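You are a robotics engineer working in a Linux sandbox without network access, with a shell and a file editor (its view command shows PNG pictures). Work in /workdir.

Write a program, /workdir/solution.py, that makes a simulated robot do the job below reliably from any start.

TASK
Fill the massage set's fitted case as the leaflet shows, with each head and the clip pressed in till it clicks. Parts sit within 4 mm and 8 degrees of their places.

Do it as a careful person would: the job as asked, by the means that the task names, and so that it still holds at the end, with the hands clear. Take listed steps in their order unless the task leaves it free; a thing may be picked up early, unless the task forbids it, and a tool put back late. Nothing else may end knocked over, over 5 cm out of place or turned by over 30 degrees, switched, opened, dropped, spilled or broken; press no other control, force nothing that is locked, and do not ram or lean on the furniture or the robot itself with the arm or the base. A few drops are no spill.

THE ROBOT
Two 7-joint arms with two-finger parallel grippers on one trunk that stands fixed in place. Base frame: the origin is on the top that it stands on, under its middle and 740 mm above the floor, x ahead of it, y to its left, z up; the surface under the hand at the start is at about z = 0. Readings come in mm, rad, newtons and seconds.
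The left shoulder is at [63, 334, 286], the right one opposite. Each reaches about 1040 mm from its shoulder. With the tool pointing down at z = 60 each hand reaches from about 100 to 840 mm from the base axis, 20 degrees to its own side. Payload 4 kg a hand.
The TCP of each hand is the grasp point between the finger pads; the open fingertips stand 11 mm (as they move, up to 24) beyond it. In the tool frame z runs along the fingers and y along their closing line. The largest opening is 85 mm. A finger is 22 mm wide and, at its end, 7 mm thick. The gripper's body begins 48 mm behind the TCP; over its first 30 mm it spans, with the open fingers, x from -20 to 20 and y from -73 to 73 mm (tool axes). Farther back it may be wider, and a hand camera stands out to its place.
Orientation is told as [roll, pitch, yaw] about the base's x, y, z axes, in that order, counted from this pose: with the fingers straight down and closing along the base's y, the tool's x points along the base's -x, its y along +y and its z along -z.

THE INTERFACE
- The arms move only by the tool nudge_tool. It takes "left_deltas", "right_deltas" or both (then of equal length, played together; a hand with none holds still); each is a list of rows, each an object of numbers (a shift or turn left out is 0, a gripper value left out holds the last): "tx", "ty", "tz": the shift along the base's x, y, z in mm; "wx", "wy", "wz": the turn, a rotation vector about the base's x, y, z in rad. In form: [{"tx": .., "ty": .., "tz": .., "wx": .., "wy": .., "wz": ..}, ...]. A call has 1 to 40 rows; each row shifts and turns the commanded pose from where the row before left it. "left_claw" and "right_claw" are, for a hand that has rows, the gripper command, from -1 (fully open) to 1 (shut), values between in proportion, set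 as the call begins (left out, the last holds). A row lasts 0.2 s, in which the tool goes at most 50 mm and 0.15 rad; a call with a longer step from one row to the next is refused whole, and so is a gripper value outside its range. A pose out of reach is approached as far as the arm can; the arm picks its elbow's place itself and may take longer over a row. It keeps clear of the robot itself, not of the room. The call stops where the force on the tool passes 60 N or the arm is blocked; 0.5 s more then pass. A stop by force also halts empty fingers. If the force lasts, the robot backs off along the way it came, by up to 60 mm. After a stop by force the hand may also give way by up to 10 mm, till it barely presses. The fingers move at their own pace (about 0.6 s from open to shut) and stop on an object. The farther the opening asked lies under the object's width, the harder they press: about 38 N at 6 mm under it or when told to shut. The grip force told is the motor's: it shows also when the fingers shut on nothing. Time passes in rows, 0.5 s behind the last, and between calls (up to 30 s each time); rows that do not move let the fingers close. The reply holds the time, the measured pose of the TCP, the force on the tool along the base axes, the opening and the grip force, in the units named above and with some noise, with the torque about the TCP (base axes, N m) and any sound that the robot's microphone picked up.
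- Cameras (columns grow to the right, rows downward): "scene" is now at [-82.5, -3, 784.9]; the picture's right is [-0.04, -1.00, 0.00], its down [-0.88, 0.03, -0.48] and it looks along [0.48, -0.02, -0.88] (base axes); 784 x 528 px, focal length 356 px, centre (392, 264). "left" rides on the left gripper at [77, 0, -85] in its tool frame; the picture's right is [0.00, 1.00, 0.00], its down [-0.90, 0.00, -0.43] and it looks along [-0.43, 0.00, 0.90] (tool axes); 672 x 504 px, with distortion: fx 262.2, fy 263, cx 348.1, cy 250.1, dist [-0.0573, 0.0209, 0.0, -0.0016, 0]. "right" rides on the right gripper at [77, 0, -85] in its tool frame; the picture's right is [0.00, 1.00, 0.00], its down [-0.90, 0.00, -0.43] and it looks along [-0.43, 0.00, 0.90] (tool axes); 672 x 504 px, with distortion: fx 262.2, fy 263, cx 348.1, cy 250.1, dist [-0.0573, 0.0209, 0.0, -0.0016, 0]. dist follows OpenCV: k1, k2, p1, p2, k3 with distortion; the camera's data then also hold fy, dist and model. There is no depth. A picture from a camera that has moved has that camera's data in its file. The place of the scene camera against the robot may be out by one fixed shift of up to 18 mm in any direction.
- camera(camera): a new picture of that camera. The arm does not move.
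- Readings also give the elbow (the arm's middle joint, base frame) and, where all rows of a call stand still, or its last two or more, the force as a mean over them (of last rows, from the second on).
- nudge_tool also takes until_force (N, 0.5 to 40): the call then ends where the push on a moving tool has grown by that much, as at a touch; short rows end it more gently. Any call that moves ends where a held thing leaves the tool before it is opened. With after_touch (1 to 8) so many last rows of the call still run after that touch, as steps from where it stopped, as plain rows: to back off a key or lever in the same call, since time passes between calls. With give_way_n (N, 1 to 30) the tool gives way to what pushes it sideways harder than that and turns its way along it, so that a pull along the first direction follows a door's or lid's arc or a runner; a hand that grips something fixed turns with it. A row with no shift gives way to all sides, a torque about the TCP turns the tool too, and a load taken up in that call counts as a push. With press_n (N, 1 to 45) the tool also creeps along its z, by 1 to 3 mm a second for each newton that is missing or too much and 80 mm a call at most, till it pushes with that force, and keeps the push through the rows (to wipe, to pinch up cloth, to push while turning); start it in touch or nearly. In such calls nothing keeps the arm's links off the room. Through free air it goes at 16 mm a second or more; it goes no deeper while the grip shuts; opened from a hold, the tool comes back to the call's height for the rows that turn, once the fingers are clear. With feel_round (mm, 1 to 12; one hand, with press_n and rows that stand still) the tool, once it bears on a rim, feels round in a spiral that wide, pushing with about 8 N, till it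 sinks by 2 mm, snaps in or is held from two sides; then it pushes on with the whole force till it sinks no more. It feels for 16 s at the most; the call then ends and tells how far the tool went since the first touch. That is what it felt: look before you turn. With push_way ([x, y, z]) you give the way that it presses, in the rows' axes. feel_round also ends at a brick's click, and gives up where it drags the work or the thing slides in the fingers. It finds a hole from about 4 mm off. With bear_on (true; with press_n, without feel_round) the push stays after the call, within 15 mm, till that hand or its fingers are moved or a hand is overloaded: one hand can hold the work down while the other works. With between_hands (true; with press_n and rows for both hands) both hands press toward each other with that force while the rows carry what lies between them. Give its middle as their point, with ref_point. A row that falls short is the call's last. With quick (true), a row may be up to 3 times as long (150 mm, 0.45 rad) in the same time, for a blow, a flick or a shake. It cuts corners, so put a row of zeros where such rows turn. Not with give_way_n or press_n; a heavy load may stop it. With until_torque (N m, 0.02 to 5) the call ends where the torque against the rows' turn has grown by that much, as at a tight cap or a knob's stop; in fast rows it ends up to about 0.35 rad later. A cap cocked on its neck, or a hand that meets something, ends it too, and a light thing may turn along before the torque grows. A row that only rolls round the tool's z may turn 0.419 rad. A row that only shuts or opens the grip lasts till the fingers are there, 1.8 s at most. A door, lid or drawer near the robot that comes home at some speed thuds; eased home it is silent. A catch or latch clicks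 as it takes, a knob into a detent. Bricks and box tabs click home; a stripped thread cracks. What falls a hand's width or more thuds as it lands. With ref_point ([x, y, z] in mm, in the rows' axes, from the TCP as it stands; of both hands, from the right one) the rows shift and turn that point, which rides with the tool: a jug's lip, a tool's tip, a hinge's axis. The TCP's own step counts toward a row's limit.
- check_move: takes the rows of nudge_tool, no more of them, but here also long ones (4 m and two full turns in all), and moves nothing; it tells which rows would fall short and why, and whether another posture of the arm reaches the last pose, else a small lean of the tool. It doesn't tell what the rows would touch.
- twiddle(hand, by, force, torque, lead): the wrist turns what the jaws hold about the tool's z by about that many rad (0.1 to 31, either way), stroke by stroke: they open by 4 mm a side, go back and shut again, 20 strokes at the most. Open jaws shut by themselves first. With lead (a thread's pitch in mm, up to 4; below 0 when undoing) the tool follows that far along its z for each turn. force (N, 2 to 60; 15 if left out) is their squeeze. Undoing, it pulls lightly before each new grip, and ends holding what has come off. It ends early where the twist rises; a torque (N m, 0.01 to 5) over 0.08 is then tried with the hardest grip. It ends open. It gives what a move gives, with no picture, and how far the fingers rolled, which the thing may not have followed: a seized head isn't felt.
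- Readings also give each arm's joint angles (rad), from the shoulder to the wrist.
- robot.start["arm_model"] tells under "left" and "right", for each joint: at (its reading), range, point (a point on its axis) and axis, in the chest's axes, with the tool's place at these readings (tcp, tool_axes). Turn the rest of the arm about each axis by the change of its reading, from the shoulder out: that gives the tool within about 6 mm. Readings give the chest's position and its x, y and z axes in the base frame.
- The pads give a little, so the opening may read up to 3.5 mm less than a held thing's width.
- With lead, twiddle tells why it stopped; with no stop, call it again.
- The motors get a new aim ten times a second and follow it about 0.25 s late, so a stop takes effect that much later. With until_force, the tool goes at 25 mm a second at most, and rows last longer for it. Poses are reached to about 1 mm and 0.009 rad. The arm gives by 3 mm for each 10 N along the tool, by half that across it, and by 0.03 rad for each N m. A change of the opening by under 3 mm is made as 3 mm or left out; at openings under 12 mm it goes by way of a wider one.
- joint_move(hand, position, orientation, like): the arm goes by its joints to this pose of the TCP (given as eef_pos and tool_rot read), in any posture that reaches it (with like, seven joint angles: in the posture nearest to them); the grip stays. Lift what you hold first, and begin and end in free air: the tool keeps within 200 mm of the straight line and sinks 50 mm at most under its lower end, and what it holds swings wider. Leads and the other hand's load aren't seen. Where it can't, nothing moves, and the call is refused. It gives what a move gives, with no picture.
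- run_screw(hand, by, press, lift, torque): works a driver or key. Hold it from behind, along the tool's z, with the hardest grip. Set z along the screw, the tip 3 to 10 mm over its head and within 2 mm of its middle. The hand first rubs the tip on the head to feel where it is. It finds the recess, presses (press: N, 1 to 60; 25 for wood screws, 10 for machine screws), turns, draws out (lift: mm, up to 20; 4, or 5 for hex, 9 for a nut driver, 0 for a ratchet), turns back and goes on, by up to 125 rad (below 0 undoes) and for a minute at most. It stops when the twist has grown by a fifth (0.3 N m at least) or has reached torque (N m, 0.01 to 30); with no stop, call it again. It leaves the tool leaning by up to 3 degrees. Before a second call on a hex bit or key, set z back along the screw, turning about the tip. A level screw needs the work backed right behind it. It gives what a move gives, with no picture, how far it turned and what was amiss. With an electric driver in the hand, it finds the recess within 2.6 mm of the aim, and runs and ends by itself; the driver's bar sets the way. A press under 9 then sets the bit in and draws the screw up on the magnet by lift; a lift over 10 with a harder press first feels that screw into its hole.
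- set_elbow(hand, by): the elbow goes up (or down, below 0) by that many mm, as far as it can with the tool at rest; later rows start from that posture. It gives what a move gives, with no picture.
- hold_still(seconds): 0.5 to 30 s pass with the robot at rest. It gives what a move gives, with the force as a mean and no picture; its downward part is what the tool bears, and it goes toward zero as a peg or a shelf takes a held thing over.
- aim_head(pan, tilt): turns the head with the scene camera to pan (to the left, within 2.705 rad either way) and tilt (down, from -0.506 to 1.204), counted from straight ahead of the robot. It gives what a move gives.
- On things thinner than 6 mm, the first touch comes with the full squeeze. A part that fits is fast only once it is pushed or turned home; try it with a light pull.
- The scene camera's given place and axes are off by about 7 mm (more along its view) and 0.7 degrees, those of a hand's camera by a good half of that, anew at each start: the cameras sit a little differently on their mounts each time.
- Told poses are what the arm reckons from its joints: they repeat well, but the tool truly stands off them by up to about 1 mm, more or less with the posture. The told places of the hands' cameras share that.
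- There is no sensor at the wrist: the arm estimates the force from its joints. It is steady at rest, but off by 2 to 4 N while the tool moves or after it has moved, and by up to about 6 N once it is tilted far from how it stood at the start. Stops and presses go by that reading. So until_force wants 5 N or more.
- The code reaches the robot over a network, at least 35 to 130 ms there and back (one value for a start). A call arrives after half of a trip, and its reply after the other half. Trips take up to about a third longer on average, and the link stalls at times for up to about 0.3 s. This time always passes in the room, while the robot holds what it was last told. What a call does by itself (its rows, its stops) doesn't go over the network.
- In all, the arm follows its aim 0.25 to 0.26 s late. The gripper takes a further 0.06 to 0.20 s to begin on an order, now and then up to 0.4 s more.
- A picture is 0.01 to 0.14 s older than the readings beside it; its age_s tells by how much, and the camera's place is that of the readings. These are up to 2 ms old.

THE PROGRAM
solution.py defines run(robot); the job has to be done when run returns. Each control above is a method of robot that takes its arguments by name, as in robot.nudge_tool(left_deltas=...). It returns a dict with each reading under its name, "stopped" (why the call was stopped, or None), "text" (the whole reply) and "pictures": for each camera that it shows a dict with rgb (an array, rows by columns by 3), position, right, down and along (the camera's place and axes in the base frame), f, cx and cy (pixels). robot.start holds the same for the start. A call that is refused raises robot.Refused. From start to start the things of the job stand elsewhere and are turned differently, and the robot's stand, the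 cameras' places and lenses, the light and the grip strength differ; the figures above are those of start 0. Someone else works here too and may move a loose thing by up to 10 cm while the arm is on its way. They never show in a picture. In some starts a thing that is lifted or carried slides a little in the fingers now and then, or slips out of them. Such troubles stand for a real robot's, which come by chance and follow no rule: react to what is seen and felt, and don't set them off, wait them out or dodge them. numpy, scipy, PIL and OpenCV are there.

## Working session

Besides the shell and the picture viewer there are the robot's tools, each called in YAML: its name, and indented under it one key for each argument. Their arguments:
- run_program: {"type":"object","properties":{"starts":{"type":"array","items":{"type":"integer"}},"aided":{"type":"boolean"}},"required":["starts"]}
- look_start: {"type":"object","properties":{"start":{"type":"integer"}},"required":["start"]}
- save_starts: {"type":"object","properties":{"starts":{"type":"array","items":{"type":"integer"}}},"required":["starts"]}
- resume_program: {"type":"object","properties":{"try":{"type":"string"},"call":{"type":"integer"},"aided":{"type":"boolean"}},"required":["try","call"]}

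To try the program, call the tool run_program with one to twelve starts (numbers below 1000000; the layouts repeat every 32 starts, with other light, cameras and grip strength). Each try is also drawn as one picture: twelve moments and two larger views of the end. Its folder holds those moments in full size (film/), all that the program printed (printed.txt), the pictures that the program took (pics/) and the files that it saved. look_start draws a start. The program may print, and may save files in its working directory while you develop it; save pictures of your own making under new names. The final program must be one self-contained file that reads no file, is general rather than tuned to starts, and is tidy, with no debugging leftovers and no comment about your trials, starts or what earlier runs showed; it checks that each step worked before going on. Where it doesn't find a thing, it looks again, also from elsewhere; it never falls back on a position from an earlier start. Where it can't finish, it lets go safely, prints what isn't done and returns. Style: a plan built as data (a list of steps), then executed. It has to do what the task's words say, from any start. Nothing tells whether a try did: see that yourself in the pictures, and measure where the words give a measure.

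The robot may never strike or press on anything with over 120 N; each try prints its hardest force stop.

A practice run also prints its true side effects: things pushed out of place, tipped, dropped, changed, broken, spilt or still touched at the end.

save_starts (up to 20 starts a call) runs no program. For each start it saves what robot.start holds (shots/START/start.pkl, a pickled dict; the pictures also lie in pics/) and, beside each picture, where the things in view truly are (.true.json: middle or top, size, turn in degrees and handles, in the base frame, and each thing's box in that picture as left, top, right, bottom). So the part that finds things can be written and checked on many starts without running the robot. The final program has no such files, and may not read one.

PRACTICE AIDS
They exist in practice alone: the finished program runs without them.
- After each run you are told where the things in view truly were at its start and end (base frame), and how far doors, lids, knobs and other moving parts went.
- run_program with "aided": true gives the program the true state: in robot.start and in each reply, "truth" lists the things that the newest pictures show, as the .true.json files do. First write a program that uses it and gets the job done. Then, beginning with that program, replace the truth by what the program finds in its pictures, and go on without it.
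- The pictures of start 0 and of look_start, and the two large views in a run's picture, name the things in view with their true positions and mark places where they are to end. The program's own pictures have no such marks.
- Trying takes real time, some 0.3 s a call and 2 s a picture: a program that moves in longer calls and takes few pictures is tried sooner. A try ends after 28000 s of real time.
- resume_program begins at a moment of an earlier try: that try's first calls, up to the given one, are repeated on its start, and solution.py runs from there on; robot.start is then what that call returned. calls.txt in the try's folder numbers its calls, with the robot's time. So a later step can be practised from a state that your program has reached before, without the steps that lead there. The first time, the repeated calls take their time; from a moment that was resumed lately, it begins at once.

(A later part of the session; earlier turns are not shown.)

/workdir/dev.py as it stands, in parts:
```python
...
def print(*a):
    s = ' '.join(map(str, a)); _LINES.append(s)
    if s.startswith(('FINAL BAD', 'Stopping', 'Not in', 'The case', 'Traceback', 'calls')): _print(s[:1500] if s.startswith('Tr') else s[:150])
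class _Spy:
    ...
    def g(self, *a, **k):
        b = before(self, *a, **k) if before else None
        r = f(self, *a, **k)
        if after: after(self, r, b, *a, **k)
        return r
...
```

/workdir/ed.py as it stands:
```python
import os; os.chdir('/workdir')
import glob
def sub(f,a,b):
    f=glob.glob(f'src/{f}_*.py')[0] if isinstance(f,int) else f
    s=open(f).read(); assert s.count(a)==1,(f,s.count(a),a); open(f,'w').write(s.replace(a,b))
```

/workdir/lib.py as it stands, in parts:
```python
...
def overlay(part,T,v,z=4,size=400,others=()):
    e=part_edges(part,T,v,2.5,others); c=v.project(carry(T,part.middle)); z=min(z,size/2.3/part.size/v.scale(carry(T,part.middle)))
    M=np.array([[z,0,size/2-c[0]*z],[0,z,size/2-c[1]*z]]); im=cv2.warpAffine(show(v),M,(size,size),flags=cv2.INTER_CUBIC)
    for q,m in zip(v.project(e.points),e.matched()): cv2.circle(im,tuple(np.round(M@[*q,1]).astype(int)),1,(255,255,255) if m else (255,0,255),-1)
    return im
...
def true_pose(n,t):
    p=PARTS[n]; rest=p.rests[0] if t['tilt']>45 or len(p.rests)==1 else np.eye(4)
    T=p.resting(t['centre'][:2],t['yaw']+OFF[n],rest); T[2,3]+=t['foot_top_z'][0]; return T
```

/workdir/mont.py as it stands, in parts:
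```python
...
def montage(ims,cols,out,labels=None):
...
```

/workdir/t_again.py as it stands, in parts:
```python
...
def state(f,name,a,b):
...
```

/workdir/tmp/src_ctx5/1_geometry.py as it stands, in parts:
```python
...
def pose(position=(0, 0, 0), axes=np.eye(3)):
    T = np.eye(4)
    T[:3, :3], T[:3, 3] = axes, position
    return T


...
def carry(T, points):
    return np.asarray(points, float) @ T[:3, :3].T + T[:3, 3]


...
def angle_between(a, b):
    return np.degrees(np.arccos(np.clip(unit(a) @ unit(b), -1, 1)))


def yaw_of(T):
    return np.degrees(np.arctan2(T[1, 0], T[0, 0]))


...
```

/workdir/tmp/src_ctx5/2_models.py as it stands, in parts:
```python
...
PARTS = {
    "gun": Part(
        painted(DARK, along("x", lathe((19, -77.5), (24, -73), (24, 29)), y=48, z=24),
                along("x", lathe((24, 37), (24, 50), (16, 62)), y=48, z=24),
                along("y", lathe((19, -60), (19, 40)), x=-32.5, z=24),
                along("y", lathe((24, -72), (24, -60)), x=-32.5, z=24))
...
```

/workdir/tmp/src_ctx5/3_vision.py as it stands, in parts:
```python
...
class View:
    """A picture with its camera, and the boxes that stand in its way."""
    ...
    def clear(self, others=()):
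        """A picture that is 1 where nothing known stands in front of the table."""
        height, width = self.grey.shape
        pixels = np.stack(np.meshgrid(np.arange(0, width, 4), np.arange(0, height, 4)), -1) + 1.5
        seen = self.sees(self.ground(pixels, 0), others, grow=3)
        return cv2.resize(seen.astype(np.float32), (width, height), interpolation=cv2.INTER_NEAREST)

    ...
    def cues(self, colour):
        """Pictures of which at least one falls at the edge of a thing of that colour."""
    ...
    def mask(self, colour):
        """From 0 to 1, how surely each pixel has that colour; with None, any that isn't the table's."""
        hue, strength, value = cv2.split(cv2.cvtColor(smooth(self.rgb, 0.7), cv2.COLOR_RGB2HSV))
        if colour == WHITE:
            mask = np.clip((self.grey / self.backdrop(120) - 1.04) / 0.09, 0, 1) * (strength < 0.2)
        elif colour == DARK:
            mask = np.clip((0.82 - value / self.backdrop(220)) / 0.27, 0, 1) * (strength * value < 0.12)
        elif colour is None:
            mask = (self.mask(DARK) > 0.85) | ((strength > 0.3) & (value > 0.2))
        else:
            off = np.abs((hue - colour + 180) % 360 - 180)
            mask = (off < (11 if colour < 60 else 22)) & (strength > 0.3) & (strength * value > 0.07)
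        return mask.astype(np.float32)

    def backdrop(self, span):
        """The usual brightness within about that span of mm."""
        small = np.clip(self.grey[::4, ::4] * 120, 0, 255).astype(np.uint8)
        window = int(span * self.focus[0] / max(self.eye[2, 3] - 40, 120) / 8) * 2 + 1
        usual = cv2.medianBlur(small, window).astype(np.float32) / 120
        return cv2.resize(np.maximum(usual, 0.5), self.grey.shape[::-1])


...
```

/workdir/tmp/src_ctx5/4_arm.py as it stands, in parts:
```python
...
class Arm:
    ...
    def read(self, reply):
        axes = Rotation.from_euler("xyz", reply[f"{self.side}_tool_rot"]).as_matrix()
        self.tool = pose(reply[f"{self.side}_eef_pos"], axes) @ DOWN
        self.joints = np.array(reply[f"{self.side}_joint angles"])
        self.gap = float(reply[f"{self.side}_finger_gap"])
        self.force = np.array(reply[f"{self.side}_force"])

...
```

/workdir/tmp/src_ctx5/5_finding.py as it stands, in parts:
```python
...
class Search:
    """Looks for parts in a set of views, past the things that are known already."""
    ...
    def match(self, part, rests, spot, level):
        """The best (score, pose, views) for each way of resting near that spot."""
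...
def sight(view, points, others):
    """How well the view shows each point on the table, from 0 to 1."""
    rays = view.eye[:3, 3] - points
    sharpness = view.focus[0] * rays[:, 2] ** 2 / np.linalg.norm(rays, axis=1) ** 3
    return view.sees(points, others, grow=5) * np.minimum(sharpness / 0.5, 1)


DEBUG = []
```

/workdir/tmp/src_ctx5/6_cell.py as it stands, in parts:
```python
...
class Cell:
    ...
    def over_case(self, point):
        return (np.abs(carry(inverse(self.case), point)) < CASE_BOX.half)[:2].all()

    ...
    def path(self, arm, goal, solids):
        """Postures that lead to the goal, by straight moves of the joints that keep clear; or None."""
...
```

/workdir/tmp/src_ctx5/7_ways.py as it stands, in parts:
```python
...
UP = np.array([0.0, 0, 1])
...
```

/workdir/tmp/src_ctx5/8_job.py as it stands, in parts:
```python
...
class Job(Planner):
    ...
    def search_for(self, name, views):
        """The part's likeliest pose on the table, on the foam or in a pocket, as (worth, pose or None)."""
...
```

```bash
cat /tmp/bash_jobs.1000/470ec5df3352/stdout
```

```text
start0 None gun T 0.73/0.84 F 0.29/0.28 | battery T 0.42/0.87 F 0.35/0.75 | bottle T 0.60/0.87 F 0.14/0.13 | ball T 0.69/0.96 F 0.33/0.34
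start0 0.24 gun T 0.66/0.84 F 0.27/0.27 | battery T 0.43/0.88 F 0.32/0.86 | bottle T 0.57/0.87 F 0.15/0.15 | ball T 0.74/0.96 F 0.34/0.30
start0 0.3 gun T 0.69/0.84 F 0.28/0.27 | battery T 0.42/0.87 F 0.34/0.96 | bottle T 0.59/0.87 F 0.15/0.13 | ball T 0.75/0.96 F 0.32/0.69
start0 0.2 gun T 0.69/0.84 F 0.24/0.29 | battery T 0.42/0.88 F 0.34/0.96 | bottle T 0.57/0.87 F 0.15/0.15 | ball T 0.76/0.96 F 0.36/0.29
start2 None gun T 0.69/0.75 F 0.51/0.20 | battery T 0.42/0.88 F 0.37/0.57 | bottle T 0.54/0.80 F 0.19/0.30 | ball T 0.66/1.00 F 0.42/0.57
start2 0.24 gun T 0.67/0.73 F 0.39/0.21 | battery T 0.49/0.90 F 0.45/0.53 | bottle T 0.48/0.81 F 0.20/0.30 | ball T 0.74/1.00 F 0.33/0.57
start2 0.3 gun T 0.73/0.76 F 0.39/0.22 | battery T 0.51/0.90 F 0.82/0.62 | bottle T 0.49/0.81 F 0.20/0.30 | ball T 0.76/1.00 F 0.35/0.57
start2 0.2 gun T 0.70/0.76 F 0.40/0.21 | battery T 0.49/0.90 F 0.42/0.86 | bottle T 0.51/0.81 F 0.20/0.30 | ball T 0.76/1.00 F 0.37/0.57
start3 None gun T 0.63/0.84 F 0.51/0.25 | battery T 0.56/0.99 F 0.36/0.28 | bottle T 0.49/0.86 F 0.29/0.66 | ball T 0.61/0.93 F 0.43/0.51
start3 0.24 gun T 0.62/0.84 F 0.30/0.30 | battery T 0.61/0.99 F 0.35/0.80 | bottle T 0.42/0.85 F 0.29/0.66 | ball T 0.70/0.94 F 0.38/0.51
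start3 0.3 gun T 0.61/0.84 F 0.30/0.30 | battery T 0.61/0.99 F 0.34/0.77 | bottle T 0.42/0.85 F 0.29/0.66 | ball T 0.70/0.94 F 0.40/0.51
start3 0.2 gun T 0.59/0.84 F 0.30/0.30 | battery T 0.60/0.99 F 0.38/0.80 | bottle T 0.44/0.85 F 0.29/0.66 | ball T 0.69/0.94 F 0.42/0.51
start4 None gun T 0.75/0.86 F 0.44/0.24 | battery T 0.62/1.00 F 0.34/0.34 | bottle T 0.56/0.89 F 0.32/0.57 | ball T 0.62/1.00 F 0.44/0.39
start4 0.24 gun T 0.68/0.86 F 0.22/0.24 | battery T 0.59/1.00 F 0.33/0.80 | bottle T 0.57/0.89 F 0.32/0.57 | ball T 0.69/1.00 F 0.42/0.38
start4 0.3 gun T 0.74/0.86 F 0.44/0.24 | battery T 0.63/1.00 F 0.40/0.82 | bottle T 0.57/0.89 F 0.32/0.57 | ball T 0.70/1.00 F 0.43/0.39
start4 0.2 gun T 0.69/0.86 F 0.49/0.24 | battery T 0.55/1.00 F 0.35/0.80 | bottle T 0.58/0.89 F 0.32/0.57 | ball T 0.70/1.00 F 0.43/0.39
start5 None gun T 0.63/0.54 F 0.39/0.30 | battery T 0.55/0.91 F 0.54/0.81 | bottle T 0.49/0.85 F 0.13/0.39 | ball T 0.64/0.97 F 0.48/0.44
start5 0.24 gun T 0.59/0.63 F 0.23/0.30 | battery T 0.44/0.91 F 0.39/0.77 | bottle T 0.44/0.85 F 0.13/0.39 | ball T 0.70/0.97 F 0.45/0.43
start5 0.3 gun T 0.61/0.54 F 0.39/0.30 | battery T 0.50/0.91 F 0.35/0.28 | bottle T 0.44/0.85 F 0.13/0.39 | ball T 0.70/0.97 F 0.46/0.43
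start5 0.2 gun T 0.59/0.63 F 0.22/0.30 | battery T 0.42/0.91 F 0.46/0.77 | bottle T 0.45/0.85 F 0.13/0.39 | ball T 0.71/0.97 F 0.47/0.43
start6 None gun T 0.74/0.85 F 0.58/0.25 | battery T 0.62/0.83 F 0.37/0.39 | bottle T 0.52/0.94 F 0.29/0.42 | ball T 0.62/0.97 F 0.45/0.59
start6 0.24 gun T 0.74/0.85 F 0.30/0.24 | battery T 0.58/0.84 F 0.36/0.40 | bottle T 0.49/0.94 F 0.29/0.42 | ball T 0.76/0.97 F 0.33/0.60
start6 0.3 gun T 0.75/0.85 F 0.58/0.25 | battery T 0.62/0.84 F 0.36/0.40 | bottle T 0.50/0.94 F 0.29/0.42 | ball T 0.76/0.97 F 0.34/0.60
start6 0.2 gun T 0.74/0.85 F 0.31/0.24 | battery T 0.57/0.84 F 0.36/0.40 | bottle T 0.51/0.94 F 0.29/0.42 | ball T 0.76/0.97 F 0.37/0.60
start7 None gun T 0.63/0.80 F 0.58/0.20 | battery T 0.59/1.00 F 0.45/0.63 | bottle T 0.60/0.87 F 0.12/0.14 | ball T 0.57/1.00 F 0.32/0.36
start7 0.24 gun T 0.62/0.84 F 0.30/0.14 | battery T 0.59/1.00 F 0.33/0.73 | bottle T 0.58/0.87 F 0.13/0.12 | ball T 0.75/1.00 F 0.31/0.32
start7 0.3 gun T 0.67/0.79 F 0.31/0.14 | battery T 0.62/1.00 F 0.34/0.92 | bottle T 0.59/0.87 F 0.13/0.12 | ball T 0.75/1.00 F 0.31/0.33
start7 0.2 gun T 0.63/0.84 F 0.31/0.14 | battery T 0.59/1.00 F 0.54/0.70 | bottle T 0.58/0.87 F 0.14/0.12 | ball T 0.74/1.00 F 0.34/0.68
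start8 None gun T 0.89/0.69 F 0.57/0.27 | battery T 0.57/0.91 F 0.37/0.72 | bottle T 0.62/0.85 F 0.31/0.48 | ball T 0.74/0.93 F 0.43/0.48
start8 0.24 gun T 0.76/0.68 F 0.48/0.29 | battery T 0.55/0.92 F 0.37/0.75 | bottle T 0.60/0.85 F 0.29/0.48 | ball T 0.77/0.93 F 0.32/0.57
start8 0.3 gun T 0.73/0.69 F 0.42/0.25 | battery T 0.59/0.92 F 0.32/0.83 | bottle T 0.61/0.85 F 0.30/0.48 | ball T 0.79/0.93 F 0.33/0.57
start8 0.2 gun T 0.77/0.68 F 0.43/0.25 | battery T 0.52/0.91 F 0.39/0.76 | bottle T 0.59/0.85 F 0.29/0.48 | ball T 0.80/0.93 F 0.35/0.57
start10 None gun T 0.62/0.70 F 0.42/0.79 | battery T 0.54/1.00 F 0.38/0.31 | bottle T 0.55/0.81 F 0.25/0.19 | ball T 0.56/0.59 F 0.45/0.40
start10 0.24 gun T 0.59/0.70 F 0.27/0.18 | battery T 0.48/1.00 F 0.31/0.31 | bottle T 0.52/0.81 F 0.26/0.19 | ball T 0.61/0.59 F 0.42/0.40
start10 0.3 gun T 0.63/0.70 F 0.27/0.18 | battery T 0.52/1.00 F 0.32/0.31 | bottle T 0.53/0.81 F 0.26/0.19 | ball T 0.62/0.59 F 0.43/0.40
start10 0.2 gun T 0.59/0.70 F 0.27/0.18 | battery T 0.47/1.00 F 0.34/0.26 | bottle T 0.53/0.81 F 0.26/0.19 | ball T 0.65/0.59 F 0.44/0.40
start11 None gun T 0.64/0.81 F 0.48/0.70 | battery T 0.46/0.92 F 0.34/0.31 | bottle T 0.61/0.84 F 0.16/0.25 | ball T 0.60/1.00 F 0.40/0.50
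start11 0.24 gun T 0.67/0.81 F 0.59/0.16 | battery T 0.46/0.92 F 0.36/1.00 | bottle T 0.56/0.82 F 0.16/0.25 | ball T 0.74/1.00 F 0.36/0.50
start11 0.3 gun T 0.62/0.81 F 0.60/0.14 | battery T 0.48/0.92 F 0.32/1.00 | bottle T 0.58/0.82 F 0.16/0.25 | ball T 0.76/1.00 F 0.37/0.50
start11 0.2 gun T 0.64/0.81 F 0.27/0.18 | battery T 0.44/0.90 F 0.35/0.77 | bottle T 0.57/0.82 F 0.17/0.25 | ball T 0.76/1.00 F 0.38/0.50
start12 None gun T 0.68/0.75 F 0.42/0.40 | battery T 0.67/0.96 F 0.36/0.32 | bottle T 0.59/0.92 F 0.23/0.28 | ball T 0.63/0.99 F 0.36/0.40
start12 0.24 gun T 0.63/0.77 F 0.37/0.18 | battery T 0.56/0.96 F 0.32/0.33 | bottle T 0.54/0.92 F 0.23/0.28 | ball T 0.74/0.99 F 0.30/0.41
start12 0.3 gun T 0.69/0.76 F 0.43/0.22 | battery T 0.63/0.96 F 0.35/0.76 | bottle T 0.57/0.92 F 0.23/0.28 | ball T 0.74/0.99 F 0.31/0.41
start12 0.2 gun T 0.68/0.76 F 0.19/0.17 | battery T 0.55/0.96 F 0.33/0.33 | bottle T 0.57/0.92 F 0.23/0.28 | ball T 0.75/0.99 F 0.33/0.39
start13 None gun T 0.75/0.82 F 0.22/0.23 | battery T 0.67/0.96 F 0.39/0.26 | bottle T 0.55/0.83 F 0.23/0.09 | ball T 0.64/1.00 F 0.31/0.37
start13 0.24 gun T 0.74/0.82 F 0.33/0.16 | battery T 0.63/0.96 F 0.33/0.30 | bottle T 0.46/0.83 F 0.18/0.11 | ball T 0.70/1.00 F 0.31/0.39
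start13 0.3 gun T 0.75/0.82 F 0.59/0.23 | battery T 0.69/0.96 F 0.33/0.30 | bottle T 0.50/0.83 F 0.23/0.09 | ball T 0.70/1.00 F 0.31/0.39
start13 0.2 gun T 0.74/0.82 F 0.33/0.16 | battery T 0.61/0.96 F 0.34/0.71 | bottle T 0.48/0.83 F 0.23/0.09 | ball T 0.71/1.00 F 0.31/0.40
start14 None gun T 0.74/0.82 F 0.27/0.21 | battery T 0.54/0.99 F 0.41/0.34 | bottle T 0.60/0.84 F 0.32/0.67 | ball T 0.72/1.00 F 0.41/0.53
start14 0.24 gun T 0.63/0.81 F 0.25/0.20 | battery T 0.50/0.99 F 0.30/0.34 | bottle T 0.54/0.84 F 0.32/0.67 | ball T 0.77/1.00 F 0.38/0.53
start14 0.3 gun T 0.68/0.82 F 0.31/0.15 | battery T 0.55/0.99 F 0.30/0.34 | bottle T 0.55/0.84 F 0.32/0.67 | ball T 0.78/1.00 F 0.39/0.53
start14 0.2 gun T 0.77/0.76 F 0.26/0.20 | battery T 0.48/0.99 F 0.32/0.34 | bottle T 0.55/0.84 F 0.32/0.67 | ball T 0.80/1.00 F 0.40/0.53
start17 None gun T 0.70/0.82 F 0.37/0.20 | battery T 0.63/0.97 F 0.32/0.29 | bottle T 0.55/0.83 F 0.14/0.18 | ball T 0.62/0.84 F 0.36/0.39
start17 0.24 gun T 0.71/0.82 F 0.28/0.24 | battery T 0.59/0.90 F 0.32/0.27 | bottle T 0.45/0.83 F 0.14/0.18 | ball T 0.71/0.84 F 0.32/0.36
start17 0.3 gun T 0.70/0.82 F 0.28/0.24 | battery T 0.64/0.89 F 0.33/0.27 | bottle T 0.52/0.83 F 0.14/0.18 | ball T 0.73/0.84 F 0.33/0.36
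start17 0.2 gun T 0.73/0.83 F 0.28/0.24 | battery T 0.58/0.90 F 0.34/0.27 | bottle T 0.44/0.83 F 0.14/0.18 | ball T 0.72/0.84 F 0.35/0.38
start19 None gun T 0.64/0.78 F 0.42/0.28 | battery T 0.66/0.97 F 0.36/0.32 | bottle T 0.59/0.89 F 0.23/0.54 | ball T 0.34/0.95 F 0.46/0.58
start19 0.24 gun T 0.69/0.78 F 0.85/0.11 | battery T 0.69/0.97 F 0.31/0.32 | bottle T 0.58/0.89 F 0.23/0.54 | ball T 0.68/0.95 F 0.45/0.58
start19 0.3 gun T 0.69/0.78 F 0.37/0.12 | battery T 0.72/0.97 F 0.32/0.32 | bottle T 0.59/0.89 F 0.23/0.54 | ball T 0.67/0.95 F 0.46/0.58
start19 0.2 gun T 0.70/0.78 F 0.87/0.11 | battery T 0.66/0.97 F 0.32/0.32 | bottle T 0.58/0.89 F 0.23/0.54 | ball T 0.66/0.95 F 0.46/0.58
start20 None gun T 0.79/0.85 F 0.50/0.38 | battery T 0.61/0.89 F 0.46/0.35 | bottle T 0.57/0.85 F 0.16/0.14 | ball T 0.65/0.99 F 0.34/0.43
start20 0.24 gun T 0.73/0.84 F 0.24/0.27 | battery T 0.61/0.88 F 0.38/0.34 | bottle T 0.52/0.82 F 0.15/0.14 | ball T 0.75/0.99 F 0.32/0.43
start20 0.3 gun T 0.75/0.84 F 0.25/0.27 | battery T 0.63/0.88 F 0.33/0.74 | bottle T 0.53/0.81 F 0.15/0.14 | ball T 0.75/0.99 F 0.32/0.43
start20 0.2 gun T 0.77/0.85 F 0.25/0.27 | battery T 0.57/0.88 F 0.39/0.34 | bottle T 0.55/0.82 F 0.16/0.14 | ball T 0.75/0.99 F 0.32/0.42
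```

```bash
cd /workdir && python - <<'E'
from ed import sub
sub(3,'''            mask = np.clip((0.82 - value / self.backdrop(220)) / 0.27, 0, 1) * (strength * value < 0.12)
''','''            shade = value / self.backdrop(220)
            darkest = np.maximum(cv2.erode(shade, np.ones((self.window(20),) * 2)), 0.25)
            mask = np.clip((0.82 - shade) / 0.27, 0, 1) * (strength * value < 0.12)
            mask *= np.clip((darkest + 0.3 - shade) / 0.12, 0, 1)  # not the shadow around a dark thing
''')
sub(3,'''        window = int(span * self.focus[0] / max(self.eye[2, 3] - 40, 120) / 8) * 2 + 1
        usual = cv2.medianBlur(small, window).astype(np.float32) / 120
        return cv2.resize(np.maximum(usual, 0.5), self.grey.shape[::-1])
''','''        usual = cv2.medianBlur(small, self.window(span / 4)).astype(np.float32) / 120
        return cv2.resize(np.maximum(usual, 0.5), self.grey.shape[::-1])

    def window(self, span):
        """An odd number of pixels that covers about that span of mm on the table."""
        return int(span * self.focus[0] / max(self.eye[2, 3] - 40, 120) / 2) * 2 + 1
''')
E
grep -h "FIND AGAIN\| found " runs/01[6-9]*/dbg.txt | cut -c1-150 | head -100; for f in runs/01[6-9]*/dbg.txt; do echo $f $(grep -c "FIND AGAIN" $f); done
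```

```text
[81 164s] FIND AGAIN clip
[92 181s]  found [-0.3  0.6  1.2] {'name': 'holding clip', 'centre': [480.0, 422.0, 10.0], 'size': [82.0, 20.0, 54.0], 'yaw': -4.0, 'tilt': 90, 'foot_
[218 424s] FIND AGAIN bullet
[232 453s]  found [-0.2 -1.4  0.7] {'name': 'bullet head', 'centre': [41.0, -116.0, 12.0], 'size': [24.0, 24.0, 68.0], 'yaw': -37.0, 'tilt': 90, 'foot
   REFUSED 298 joint_move it found no way there; nothing moved
   REFUSED 323 joint_move it found no way there; nothing moved
[370 760s] FIND AGAIN ball
[384 791s]  found [-0.2  0.1  0.3] {'name': 'ball head', 'centre': [69.0, -227.0, 16.0], 'size': [38.0, 38.0, 66.0], 'yaw': 84.0, 'tilt': 78, 'foot_to
   REFUSED 465 joint_move it found no way there; nothing moved
[554 1144s] FIND AGAIN cushion
[573 1186s]  found [1.3 0.8 1.3] {'name': 'cushion head', 'centre': [576.0, -84.0, 18.0], 'size': [35.0, 35.0, 58.0], 'yaw': 173.0, 'tilt': 90, 'foot_
[43 104s] FIND AGAIN gun
[54 124s]  found [ 0.5  0.3 -2.1] {'name': 'display massage gun', 'centre': [635.0, 370.0, 24.0], 'size': [155.0, 144.0, 48.0], 'yaw': 127.0, 'tilt': 
[64 157s] FIND AGAIN gun
[75 180s]  found [0.1 0.6 0.2] {'name': 'display massage gun', 'centre': [551.0, 326.0, 24.0], 'size': [155.0, 144.0, 48.0], 'yaw': 156.0, 'tilt': 0, 
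   REFUSED 401 joint_move it found no way there; nothing moved
[87 200s] FIND AGAIN clip
[98 223s]  found [-0.2  0.8  0.4] {'name': 'holding clip', 'centre': [350.0, 350.0, 10.0], 'size': [82.0, 20.0, 54.0], 'yaw': -69.0, 'tilt': 90, 'foot
   REFUSED 288 joint_move it found no way there; nothing moved
[167 372s] FIND AGAIN ball
[181 404s]  found [-0.1  0.5  1.2] {'name': 'ball head', 'centre': [69.0, -227.0, 16.0], 'size': [38.0, 38.0, 66.0], 'yaw': 84.0, 'tilt': 78, 'foot_to
   REFUSED 263 joint_move it found no way there; nothing moved
[114 263s] FIND AGAIN ball
[132 307s]  found [-0.4 -0.7  1. ] {'name': 'ball head', 'centre': [307.0, -254.0, 16.0], 'size': [38.0, 38.0, 66.0], 'yaw': -120.0, 'tilt': 78, 'foot
   REFUSED 144 joint_move it found no way there; nothing moved
   REFUSED 197 joint_move it found no way there; nothing moved
[470 933s] FIND AGAIN charger
[489 979s]  found [-20.6 203.6  12.6] {'name': 'charger', 'centre': [490.0, -112.0, 32.0], 'size': [45.0, 29.0, 64.0], 'yaw': 85.0, 'tilt': 0, 'foot_t
[46 132s] FIND AGAIN gun
[57 150s]  found [-0.4 -1.1  0.4] {'name': 'display massage gun', 'centre': [290.0, 484.0, 24.0], 'size': [155.0, 144.0, 48.0], 'yaw': 150.0, 'tilt': 
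   REFUSED 147 joint_move it found no way there; nothing moved
   REFUSED 263 joint_move it found no way there; nothing moved
   REFUSED 139 joint_move it found no way there; nothing moved
   REFUSED 219 joint_move it found no way there; nothing moved
   REFUSED 246 joint_move it found no way there; nothing moved
   REFUSED 272 joint_move it found no way there; nothing moved
   REFUSED 299 joint_move it found no way there; nothing moved
   REFUSED 301 joint_move it found no way there; nothing moved
   REFUSED 391 joint_move it found no way there; nothing moved
[469 1038s] FIND AGAIN cushion
[488 1076s]  found [ 0.  -0.1  1.9] {'name': 'cushion head', 'centre': [424.0, 82.0, 16.0], 'size': [35.0, 35.0, 58.0], 'yaw': -8.0, 'tilt': 77, 'foot
[540 1168s] FIND AGAIN wedge
[552 1192s]  found [-0.8  0.7  1.2] {'name': 'wedge head', 'centre': [219.0, 56.0, 11.0], 'size': [34.0, 22.0, 66.0], 'yaw': -120.0, 'tilt': 90, 'foot
   REFUSED 603 joint_move it found no way there; nothing moved
[45 142s] FIND AGAIN gun
[56 162s]  found [ 0.6 -0.3  1. ] {'name': 'display massage gun', 'centre': [224.0, 465.0, 24.0], 'size': [155.0, 144.0, 48.0], 'yaw': 167.0, 'tilt': 
   REFUSED 86 joint_move it found no way there; nothing moved
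   REFUSED 87 joint_move it found no way there; nothing moved
   REFUSED 358 joint_move it found no way there; nothing moved
[497 975s] FIND AGAIN bottle
[509 999s]  found [-1.8 -0.5 -0.1] {'name': 'oil bottle', 'centre': [204.0, -324.0, 38.0], 'size': [32.0, 32.0, 75.0], 'yaw': -2.0, 'tilt': 0, 'foot_t
[521 1030s] FIND AGAIN bottle
[533 1050s]  found [0.4 0.2 2.7] {'name': 'oil bottle', 'centre': [326.0, -156.0, 38.0], 'size': [32.0, 32.0, 75.0], 'yaw': 37.0, 'tilt': 0, 'foot_top
[44 126s] FIND AGAIN gun
[55 142s]  found [ 1.  -0.1  0.9] {'name': 'display massage gun', 'centre': [272.0, 525.0, 24.0], 'size': [155.0, 144.0, 48.0], 'yaw': -3.0, 'tilt': 0
   REFUSED 421 joint_move it found no way there; nothing moved
   REFUSED 461 joint_move it found no way there; nothing moved
[301 591s] FIND AGAIN wedge
[315 620s]  found [-0.  -1.5  1. ] {'name': 'wedge head', 'centre': [2.0, -200.0, 11.0], 'size': [34.0, 22.0, 66.0], 'yaw': -70.0, 'tilt': 90, 'foot_t
   REFUSED 361 joint_move it found no way there; nothing moved
[85 188s] FIND AGAIN clip
[96 203s]  found [0.9 0.9 1.3] {'name': 'holding clip', 'centre': [397.0, 372.0, 10.0], 'size': [82.0, 20.0, 54.0], 'yaw': -17.0, 'tilt': 90, 'foot_to
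[148 293s] FIND AGAIN ball
[159 308s]  found [ 1.4 -0.3  1.8] {'name': 'ball head', 'centre': [321.0, 96.0, 44.0], 'size': [38.0, 38.0, 66.0], 'yaw': -50.0, 'tilt': 78, 'foot_to
[287 539s] FIND AGAIN fork
[368 757s] FIND AGAIN cushion
[380 779s]  found [ 0.6 -0.1  1. ] {'name': 'cushion head', 'centre': [512.0, 108.0, 18.0], 'size': [35.0, 35.0, 58.0], 'yaw': -176.0, 'tilt': 90, 'fo
[433 899s] FIND AGAIN wedge
[445 923s]  found [1.1 0.4 1.4] {'name': 'wedge head', 'centre': [332.0, -36.0, 39.0], 'size': [34.0, 22.0, 66.0], 'yaw': -42.0, 'tilt': 90, 'foot_top
[569 1270s] FIND AGAIN charger
[581 1292s]  found [0.1 0.  1.2] {'name': 'charger', 'centre': [246.0, 106.0, 50.0], 'size': [45.0, 29.0, 64.0], 'yaw': 44.0, 'tilt': 119, 'foot_top_z
[638 1414s] FIND AGAIN bottle
[671 1491s]  found [ 0.8 -0.4  2.4] {'name': 'oil bottle', 'centre': [343.0, 102.0, 66.0], 'size': [32.0, 32.0, 75.0], 'yaw': 38.0, 'tilt': 0, 'foot_t
[51 146s] FIND AGAIN gun
[69 186s]  found [-0.4 -0.3  2.3] {'name': 'display massage gun', 'centre': [339.0, 139.0, 49.0], 'size': [155.0, 144.0, 48.0], 'yaw': -171.0, 'tilt':
[127 305s] FIND AGAIN clip
[140 325s]  found [-0.2 -1.8 -2.2] {'name': 'holding clip', 'centre': [299.0, 265.0, 26.0], 'size': [82.0, 20.0, 54.0], 'yaw': -177.0, 'tilt': 90, 'fo
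[155 363s] FIND AGAIN ball
[173 404s]  found [ 4.8 -1.8  7. ] {'name': 'ball head', 'centre': [313.0, 63.0, 39.0], 'size': [38.0, 38.0, 66.0], 'yaw': -166.0, 'tilt': 54, 'foot_t
[347 773s] FIND AGAIN ball
[377 858s]  found [  47.8 -837.7   -0.9] {'name': 'ball head', 'centre': [322.0, 62.0, 39.0], 'size': [38.0, 38.0, 66.0], 'yaw': -95.0, 'tilt': 54, 'f
[403 936s] FIND AGAIN flat
[414 954s]  found [ 1.9 -0.8 -2.1] {'name': 'flat head', 'centre': [538.0, -49.0, 27.0], 'size': [36.0, 36.0, 52.0], 'yaw': -26.0, 'tilt': 34, 'foot_t
[489 1142s] FIND AGAIN fork
[507 1225s]  found [-0.1 -0.6  1.3] {'name': 'fork head', 'centre': [435.0, -218.0, 10.0], 'size': [36.0, 20.0, 66.0], 'yaw': -109.0, 'tilt': 94, 'foo
[569 1359s] FIND AGAIN cushion
[588 1399s]  found [-0.   0.2  1.3] {'name': 'cushion head', 'centre': [446.0, -276.0, 18.0], 'size': [35.0, 35.0, 58.0], 'yaw': -93.0, 'tilt': 90, 'f
[599 1427s] FIND AGAIN cushion
[610 1449s]  found [ 0.2 -0.5  1.7] {'name': 'cushion head', 'centre': [524.0, -106.0, 16.0], 'size': [35.0, 35.0, 58.0], 'yaw': -19.0, 'tilt': 77, 'f
[691 1611s] FIND AGAIN dome
[710 1653s]  found [-0.5 -1.2  1.3] {'name': 'dome head', 'centre': [501.0, -312.0, 14.0], 'size': [30.0, 30.0, 51.0], 'yaw': -8.0, 'tilt': 81, 'foot_
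[773 1788s] FIND AGAIN battery
   REFUSED 815 joint_move it found no way there; nothing moved
   REFUSED 817 joint_move it found no way there; nothing moved
   REFUSED 818 joint_move it found no way there; nothing moved
[50 143s] FIND AGAIN gun
[61 158s]  found [-1.  -0.6  1.7] {'name': 'display massage gun', 'centre': [375.0, 158.0, 52.0], 'size': [155.0, 144.0, 48.0], 'yaw': 94.0, 'tilt': 0
[117 292s] FIND AGAIN clip
[129 312s]  found [ 0.2 -1.   0.1] {'name': 'holding clip', 'centre': [376.0, 312.0, 55.0], 'size': [82.0, 20.0, 54.0], 'yaw': -67.0, 'tilt': 90, 'foo
[184 407s] FIND AGAIN flat
runs/016_start3/dbg.txt 1
runs/016_start5/dbg.txt 1
runs/016_start6/dbg.txt 0
runs/016_start7/dbg.txt 0
runs/016_start8/dbg.txt 2
runs/017_start1/dbg.txt 2
runs/017_start17/dbg.txt 1
runs/017_start4/dbg.txt 0
runs/017_start8/dbg.txt 1
runs/018_start10/dbg.txt 2
runs/018_start11/dbg.txt 0
runs/018_start12/dbg.txt 1
runs/018_start14/dbg.txt 2
runs/018_start2/dbg.txt 3
runs/018_start21/dbg.txt 1
runs/018_start9/dbg.txt 1
runs/019_start11/dbg.txt 7
runs/019_start13/dbg.txt 10
runs/019_start15/dbg.txt 7
runs/019_start19/dbg.txt 5
runs/019_start20/dbg.txt 9
```

```bash
cd /workdir && cat > t_cand.py <<'E'
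# t_cand.py FOLDER... : candidates of every logged re-search
from t_again import *
import re,gc
for f in sys.argv[1:]:
    L=open(f'runs/{f}/dbg.txt').read().split('\n')
    for i,l in enumerate(L):
        m=re.match(r'\[(\d+) \d+s\] FIND AGAIN (\w+)',l)
        if not m: continue
        a,name=int(m[1]),m[2]; b=a+20
        for k in L[i+1:]:
            m2=re.match(r'\[(\d+) \d+s\]  (found|SEAT)',k)
            if m2: b=min(int(m2[1]),a+32); break
        j,V,t=state(f,name,a,b); p=PARTS[name]; DEBUG.clear(); t0=time.time(); w,T=j.search_for(name,V)
        e=lambda g: np.linalg.norm(carry(g.pose,p.middle)[:2]-t['centre'][:2])
        key=lambda d:min(d[0],.9)*d[1].share*d[1].count/(d[1].count+80)
        fmt=lambda d:f'{key(d):.2f}={d[0]:.2f}/{d[1].share:.2f}/{d[1].count}'+('C' if j.over_case(carry(d[1].pose,p.middle)) else 't')+'@%d,%d,%d'%tuple(carry(d[1].pose,p.middle))+f' tilt{angle_between(d[1].pose[:3,2],UP):.0f}'
        tr=[d for d in DEBUG if e(d[1])<8]; fa=sorted([d for d in DEBUG if e(d[1])>35],key=lambda d:-key(d))
        print(f[2:],name,a,b,f"z{t['centre'][2]:.0f} tilt{t['tilt']}",'| T',fmt(max(tr,key=key)) if tr else 'NONE','| F',' '.join(map(fmt,fa[:2])),round(time.time()-t0),'s',flush=True)
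        del j,V; View.mask.cache_clear(); View.cues.cache_clear(); gc.collect()
E
(python t_cand.py 019_start13 019_start15 019_start19 018_start10 > tmp/s1.txt 2>&1 &
python t_cand.py 019_start11 019_start20 018_start2 018_start14 018_start12 017_start1/../017_start17 > tmp/s2.txt 2>&1; wait); cat tmp/s1.txt tmp/s2.txt
```

```text
9_start13 gun 51 69 z49 tilt4 | T 0.04=0.54/0.15/73C@335,137,52 tilt9 | F 0.05=0.36/0.35/61t@430,-814,32 tilt13 0.04=0.47/0.21/51t@-56,-37,24 tilt2 12 s
9_start13 clip 127 140 z26 tilt90 | T 0.45=0.51/0.98/766C@299,263,24 tilt90 | F  4 s
9_start13 ball 155 173 z39 tilt54 | T 0.39=0.61/0.98/157C@315,60,45 tilt74 | F 0.19=0.55/0.82/59t@368,-779,33 tilt170 0.19=0.57/0.79/57t@363,-793,15 tilt68 9 s
9_start13 ball 347 377 z39 tilt54 | T 0.26=0.40/0.99/150C@319,60,42 tilt68 | F 0.32=0.52/0.86/193t@370,-775,38 tilt173 0.31=0.59/0.73/207t@369,-699,37 tilt178 13 s
9_start13 flat 403 414 z27 tilt34 | T 0.39=0.52/0.94/326t@541,-50,23 tilt24 | F  3 s
9_start13 fork 489 507 z10 tilt94 | T 0.62=0.72/1.00/508t@434,-220,9 tilt92 | F  5 s
9_start13 cushion 569 588 z18 tilt90 | T 0.67=0.84/0.97/379t@445,-275,18 tilt89 | F  5 s
9_start13 cushion 599 610 z16 tilt77 | T 0.64=0.80/0.98/369t@524,-106,17 tilt76 | F  4 s
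9_start13 dome 691 710 z14 tilt81 | T 0.60=0.75/0.99/327t@500,-313,15 tilt82 | F  6 s
9_start13 battery 773 805 z60 tilt67 | T 0.14=0.65/0.40/91C@444,214,42 tilt25 | F 0.09=0.34/0.40/144t@343,-555,9 tilt17 0.08=0.25/0.64/78t@748,-706,10 tilt30 10 s
9_start15 gun 50 61 z52 tilt0 | T 0.59=0.76/0.89/534C@374,157,53 tilt1 | F 0.07=0.52/0.42/37t@497,-884,22 tilt2 0.07=0.52/0.36/47t@365,-823,26 tilt7 12 s
9_start15 clip 117 129 z55 tilt90 | T 0.44=0.49/0.96/972C@376,310,55 tilt90 | F 0.04=0.30/0.20/197C@375,351,64 tilt165 0.04=0.19/0.26/260C@356,347,71 tilt94 7 s
9_start15 flat 184 197 z43 tilt78 | T 0.63=0.77/0.99/387C@311,68,43 tilt78 | F  5 s
9_start15 bullet 248 259 z40 tilt90 | T 0.67=0.81/1.00/392C@436,44,41 tilt89 | F 0.14=0.61/0.77/33t@491,-628,33 tilt166 0.11=0.60/0.56/39t@471,-634,11 tilt88 6 s
9_start15 fork 309 320 z38 tilt94 | T 0.66=0.76/1.00/531C@379,-10,38 tilt93 | F  7 s
9_start15 dome 446 457 z14 tilt81 | T 0.54=0.75/0.92/288t@527,71,14 tilt81 | F  3 s
9_start15 battery 471 489 z18 tilt90 | T 0.48=0.63/0.91/437t@174,343,15 tilt5 | F 0.27=0.60/0.71/135t@471,-530,23 tilt39 0.17=0.46/0.60/137t@475,-534,18 tilt29 5 s
9_start19 gun 49 60 z53 tilt1 | T 0.36=0.57/0.71/631C@457,59,53 tilt1 | F 0.08=0.53/0.39/57t@430,-522,27 tilt30 0.04=0.52/0.28/32t@66,25,23 tilt4 12 s
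9_start19 clip 117 130 z55 tilt180 | T 0.60=0.71/0.98/515C@472,296,55 tilt179 | F  6 s
9_start19 bullet 226 238 z40 tilt89 | T 0.69=0.84/0.99/386C@464,212,41 tilt91 | F 0.12=0.54/0.83/29t@404,-676,11 tilt79 0.11=0.48/0.66/45t@404,-582,11 tilt89 5 s
9_start19 battery 440 472 z46 tilt180 | T 0.27=0.40/0.83/320C@410,86,44 tilt12 | F 0.10=0.34/0.44/170t@482,-508,16 tilt32 0.09=0.38/0.66/42t@348,-786,18 tilt19 9 s
9_start19 bottle 547 573 z16 tilt90 | T NONE | F 0.07=0.45/0.29/107t@353,-627,20 tilt82 0.05=0.44/0.23/92t@353,-805,19 tilt90 10 s
8_start10 ball 114 132 z16 tilt78 | T 0.66=0.82/1.00/322t@306,-254,17 tilt78 | F 0.26=0.54/0.68/200t@369,-654,39 tilt165 0.23=0.49/0.65/195t@364,-638,25 tilt79 8 s
8_start10 charger 470 489 z32 tilt0 | T 0.49=0.76/0.82/293t@490,-113,33 tilt0 | F 0.31=0.79/0.55/196C@486,150,24 tilt90 0.23=0.78/0.43/175C@485,151,31 tilt90 12 s
9_start11 clip 85 96 z10 tilt90 | T 0.58=0.73/0.88/745t@397,372,11 tilt90 | F  4 s
9_start11 ball 148 159 z44 tilt78 | T 0.52=0.69/0.98/257C@322,95,45 tilt77 | F 0.18=0.61/0.90/38t@367,-814,30 tilt160 0.17=0.66/0.86/36t@362,-751,17 tilt84 7 s
9_start11 fork 287 319 z65 tilt66 | T NONE | F 0.04=0.78/0.29/20C@317,254,49 tilt16 0.01=0.71/0.10/10C@315,255,63 tilt4 7 s
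9_start11 cushion 368 380 z18 tilt90 | T 0.66=0.81/0.99/401t@512,107,18 tilt91 | F  4 s
9_start11 wedge 433 445 z39 tilt90 | T 0.69=0.83/1.00/397C@333,-35,40 tilt90 | F 0.02=0.31/0.71/10t@376,-598,35 tilt7 0.00=0.28/0.25/4t@368,-589,18 tilt90 4 s
9_start11 charger 569 581 z50 tilt119 | T 0.68=0.96/0.89/471C@246,105,51 tilt120 | F 0.20=0.69/0.42/181C@270,274,30 tilt104 0.12=0.80/0.64/25t@336,-541,24 tilt89 12 s
9_start11 bottle 638 670 z66 tilt0 | T 0.25=0.53/0.67/192C@343,101,68 tilt0 | F 0.10=0.46/0.52/61t@359,-768,20 tilt64 0.10=0.48/0.38/92t@353,-628,18 tilt93 13 s
9_start20 gun 50 61 z49 tilt5 | T 0.34=0.41/0.90/829C@450,-27,49 tilt5 | F 0.02=0.37/0.23/27t@705,284,24 tilt1 7 s
9_start20 clip 117 140 z26 tilt90 | T NONE | F 0.09=0.34/0.37/189t@282,-263,25 tilt179 0.06=0.28/0.28/201t@282,-262,29 tilt7 7 s
9_start20 bullet 281 292 z12 tilt90 | T 0.73=0.88/1.00/388t@583,-458,15 tilt90 | F 0.08=0.57/0.47/34t@389,-780,12 tilt84 0.04=0.43/0.41/26t@387,-753,10 tilt76 3 s
9_start20 bullet 308 320 z45 tilt109 | T 0.44=0.60/0.99/246C@342,31,45 tilt109 | F 0.03=0.27/0.61/19t@346,-814,34 tilt175 0.03=0.24/0.65/20t@349,-823,34 tilt2 5 s
9_start20 fork 336 347 z36 tilt60 | T 0.46=0.61/0.97/288C@346,-59,38 tilt60 | F  5 s
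9_start20 cushion 390 401 z56 tilt167 | T 0.58=0.70/0.99/437C@451,15,58 tilt168 | F  6 s
9_start20 wedge 456 467 z36 tilt96 | T 0.65=0.77/1.00/462C@296,-70,37 tilt96 | F  4 s
9_start20 dome 520 538 z14 tilt81 | T 0.54=0.74/0.93/304t@503,41,15 tilt81 | F  4 s
9_start20 bottle 670 702 z66 tilt0 | T 0.29=0.57/0.70/205C@327,-171,68 tilt1 | F 0.05=0.40/0.57/23t@345,-745,37 tilt20 0.04=0.27/0.63/26t@474,-818,40 tilt32 9 s
8_start2 gun 45 56 z24 tilt0 | T 0.52=0.73/0.77/946t@224,464,24 tilt1 | F 0.05=0.29/0.34/74t@261,-547,13 tilt7 0.03=0.34/0.19/75t@358,-376,21 tilt34 6 s
8_start2 bottle 497 509 z38 tilt0 | T NONE | F 0.04=0.51/0.41/19t@325,-707,18 tilt80 0.02=0.50/0.30/14t@325,-798,18 tilt81 4 s
8_start2 bottle 521 533 z38 tilt0 | T 0.32=0.53/0.80/252t@326,-155,40 tilt0 | F 0.08=0.60/0.62/21t@210,-777,17 tilt86 0.02=0.45/0.32/14t@372,-695,17 tilt96 4 s
8_start14 cushion 469 488 z16 tilt77 | T 0.54=0.67/0.98/372t@423,82,18 tilt76 | F  5 s
8_start14 wedge 540 552 z11 tilt90 | T 0.62=0.77/1.00/349t@218,56,12 tilt89 | F 0.05=0.44/0.40/35t@255,-555,16 tilt74 0.05=0.41/0.40/38t@266,-546,32 tilt7 3 s
8_start12 gun 46 57 z24 tilt0 | T 0.37=0.58/0.71/758t@289,482,23 tilt2 | F 0.12=0.57/0.45/67t@412,-523,24 tilt21 0.09=0.46/0.45/63t@353,-684,24 tilt13 6 s
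7_start1/../017_start17 clip 87 98 z10 tilt90 | T 0.59=0.73/0.91/650t@349,350,10 tilt90 | F  4 s
```

```bash
cd /workdir && grep -n -A6 "FIND AGAIN clip" runs/019_start20/dbg.txt | cut -c1-220; python t_again.py 019_start13 gun 51 62 69
```

```text
37:[117 286s] FIND AGAIN clip
38-[121 288s] park left
39-[140 324s]  found [-0.4 -0.4 -0.4] {'name': 'holding clip', 'centre': [317.0, -244.0, 26.0], 'size': [82.0, 20.0, 54.0], 'yaw': 62.0, 'tilt': 90, 'foot_top_z': [0.0, 52.0]}
40-[140 324s] stroke left clip at [ 337. -255.   42.] lean 2 w 9 cost 13.4
41-[143 336s]  refit (0.72 n168 1.0/0.8) [-1.2  0.1 -0.4]
42-[145 341s]  feel {} miss [ 0.91 -0.38 -1.33] F [-1.1  0.2  0.7] gap 28.8 False None
43-[146 341s]  refit (0.88 n234 2.2/0.1) [-1.3  2.3 -0.2]
{'name': 'display massage gun', 'centre': [339.0, 139.0, 49.0], 'size': [155.0, 144.0, 48.0], 'yaw': -171.0, 'tilt': 4, 'foot_top_z': [20.0, 77.0]}
62 -> 0.19 [ 414.4  -526.45   26.48] 8 s
    0.54 0.15 73 [335. 138.  53.] 9
    0.56 0.02 16 [289.  28.  40.] 10
    0.75 0.52 80 [ 414. -526.   26.] 8
    0.5 0.48 65 [ 531. -667.   27.] 4
    0.47 0.2 32 [-55. -35.  24.] 1
    0.4 0.27 48 [ 398. -521.   40.] 4
    0.25 0.08 22 [-16. 288.  23.] 9
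69 -> 0 None 10 s
    0.54 0.15 73 [335. 138.  53.] 9
    0.56 0.02 16 [289.  28.  40.] 10
    0.47 0.21 51 [-56. -37.  25.] 2
    0.36 0.35 61 [ 431. -815.   33.] 13
    0.35 0.2 67 [ 335. -711.   30.] 4
    0.29 0.16 108 [ 368. -418.   28.] 2
    0.26 0.08 28 [-13. 295.  24.] 18Traceback (most recent call last):
  File "/workdir/t_again.py", line 28, in <module>
    ims+=[overlay(p,Q,v,size=320) for v in sorted(W,key=lambda v:-sight(v,carry(Q,p.middle)[None],())[0])[:6]]
                                           ~~~~~~^^^^^^^^^^^^^^^^^^^^^^^^^^^^^^^^^^^^^^^^^^^^^^^^^^^^^^^^
  File "/workdir/t_again.py", line 28, in <lambda>
    ims+=[overlay(p,Q,v,size=320) for v in sorted(W,key=lambda v:-sight(v,carry(Q,p.middle)[None],())[0])[:6]]
                                                                          ~~~~~^^^^^^^^^^^^
  File "solution", line 69, in carry
TypeError: 'NoneType' object is not subscriptable
```

View /workdir/tmp/a.png

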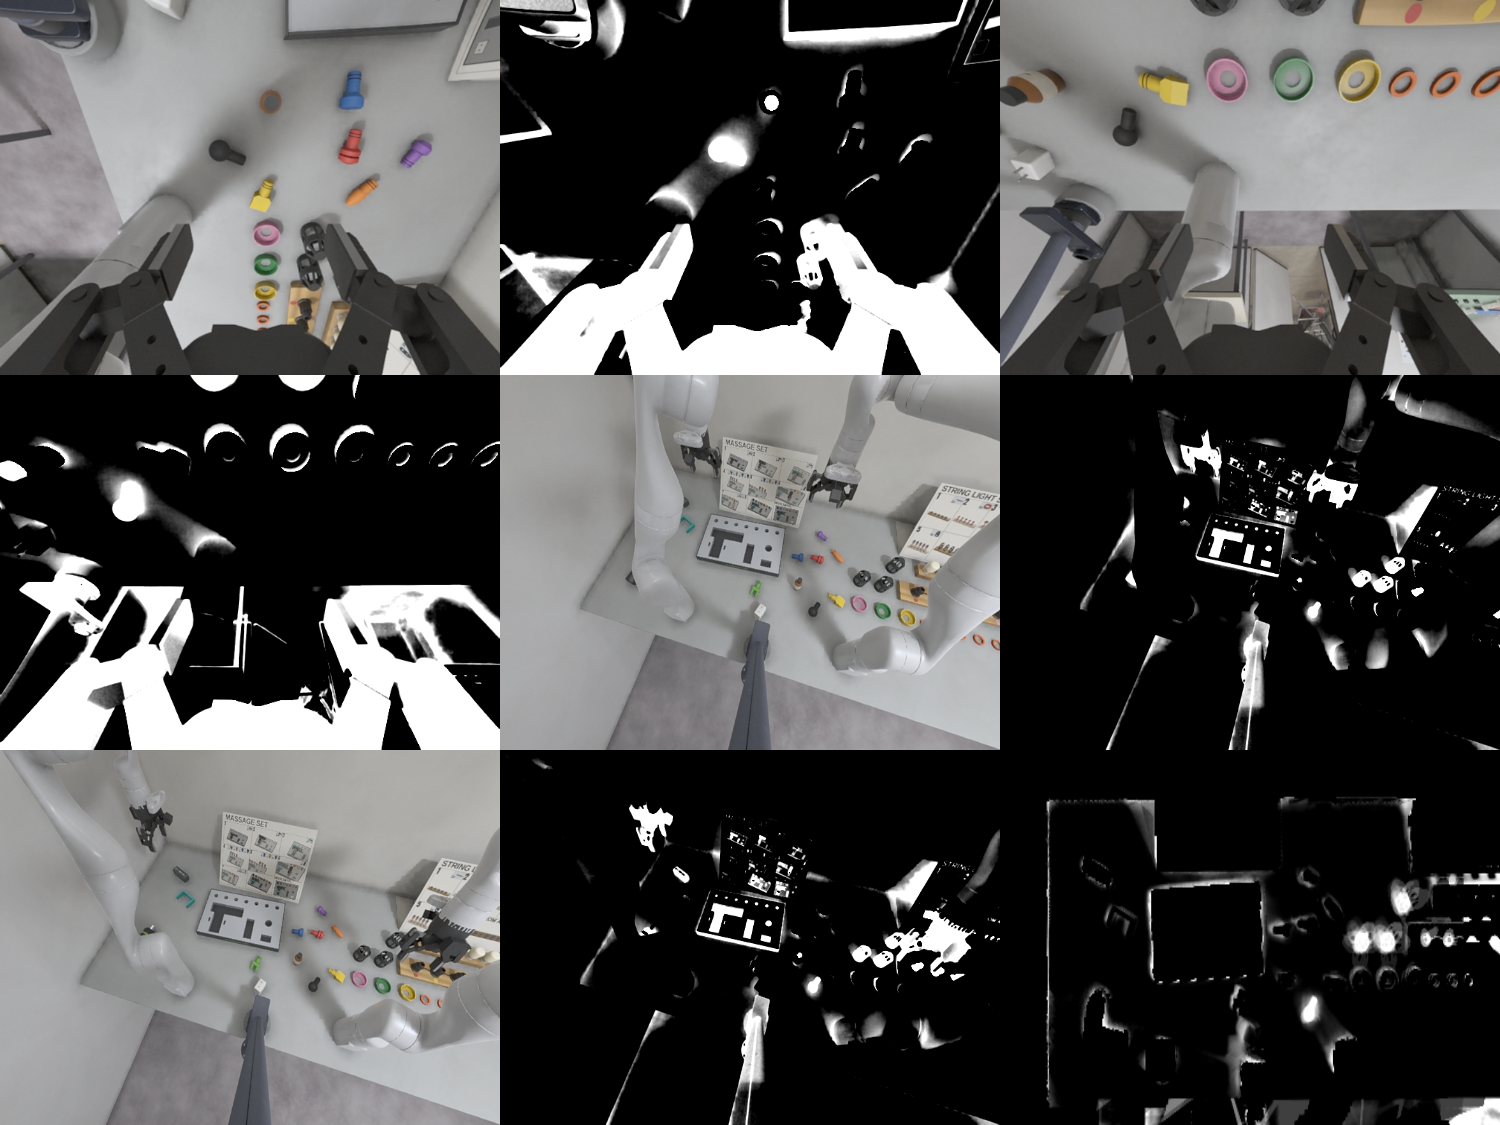

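```bash
cd /workdir && cat > tmp/g.py <<'E'
import sys; sys.path.insert(0,'/workdir')
from t_again import *
f,name,a,b=sys.argv[1],sys.argv[2],int(sys.argv[3]),int(sys.argv[4]); j,V,t=state(f,name,a,b); p=PARTS[name]; print(t)
G=[]; m0=Search.match
def m(s,*a):
    r=m0(s,*a); G.extend(r); return r
Search.match=m
w,T=j.search_for(name,V); P=true_pose(name,t); c=np.array(t['centre'])
G=[g for g in G if np.linalg.norm(carry(g[1],p.middle)[:2]-c[:2])<60]
for g in G: print(round(g[0],2),carry(g[1],p.middle),yaw_of(g[1]),round(angle_between(g[1][:3,2],UP)))
for s,g in DEBUG: print('   ',round(s,2),round(g.share,2),g.count,carry(g.pose,p.middle).round(),round(angle_between(g.pose[:3,2],UP)),yaw_of(g.pose))
W=sorted(V,key=lambda v:-sight(v,c[None],())[0])[:4]; ims=[]
Q=max(G,key=lambda g:g[0])[1] if G else P
ims+=[overlay(p,Q,v,size=380) for v in W]
for v in W:
    u=copy.copy(v); u.rgb=np.dstack([v.mask(p.colours[0])]*3); ims.append(overlay(p,P,u,size=380))
montage(ims,4,'tmp/a.png')
E
python tmp/g.py 019_start13 gun 51 69
```

```text
{'name': 'display massage gun', 'centre': [339.0, 139.0, 49.0], 'size': [155.0, 144.0, 48.0], 'yaw': -171.0, 'tilt': 4, 'foot_top_z': [20.0, 77.0]}
0.54 [330.91 135.87  54.  ] -156.00000000000003 0
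    0.54 0.15 73 [335. 138.  53.] 9 -159.36871801296383
    0.56 0.02 16 [289.  28.  40.] 10 -46.70865997469721
    0.47 0.21 51 [-56. -37.  25.] 2 -20.582023945556838
    0.36 0.35 61 [ 431. -815.   33.] 13 -91.72011267233489
    0.35 0.2 67 [ 335. -711.   30.] 4 151.01464660322011
    0.29 0.16 108 [ 368. -418.   28.] 2 29.502175518955195
    0.26 0.08 28 [-13. 295.  24.] 18 -53.19813801860192
```

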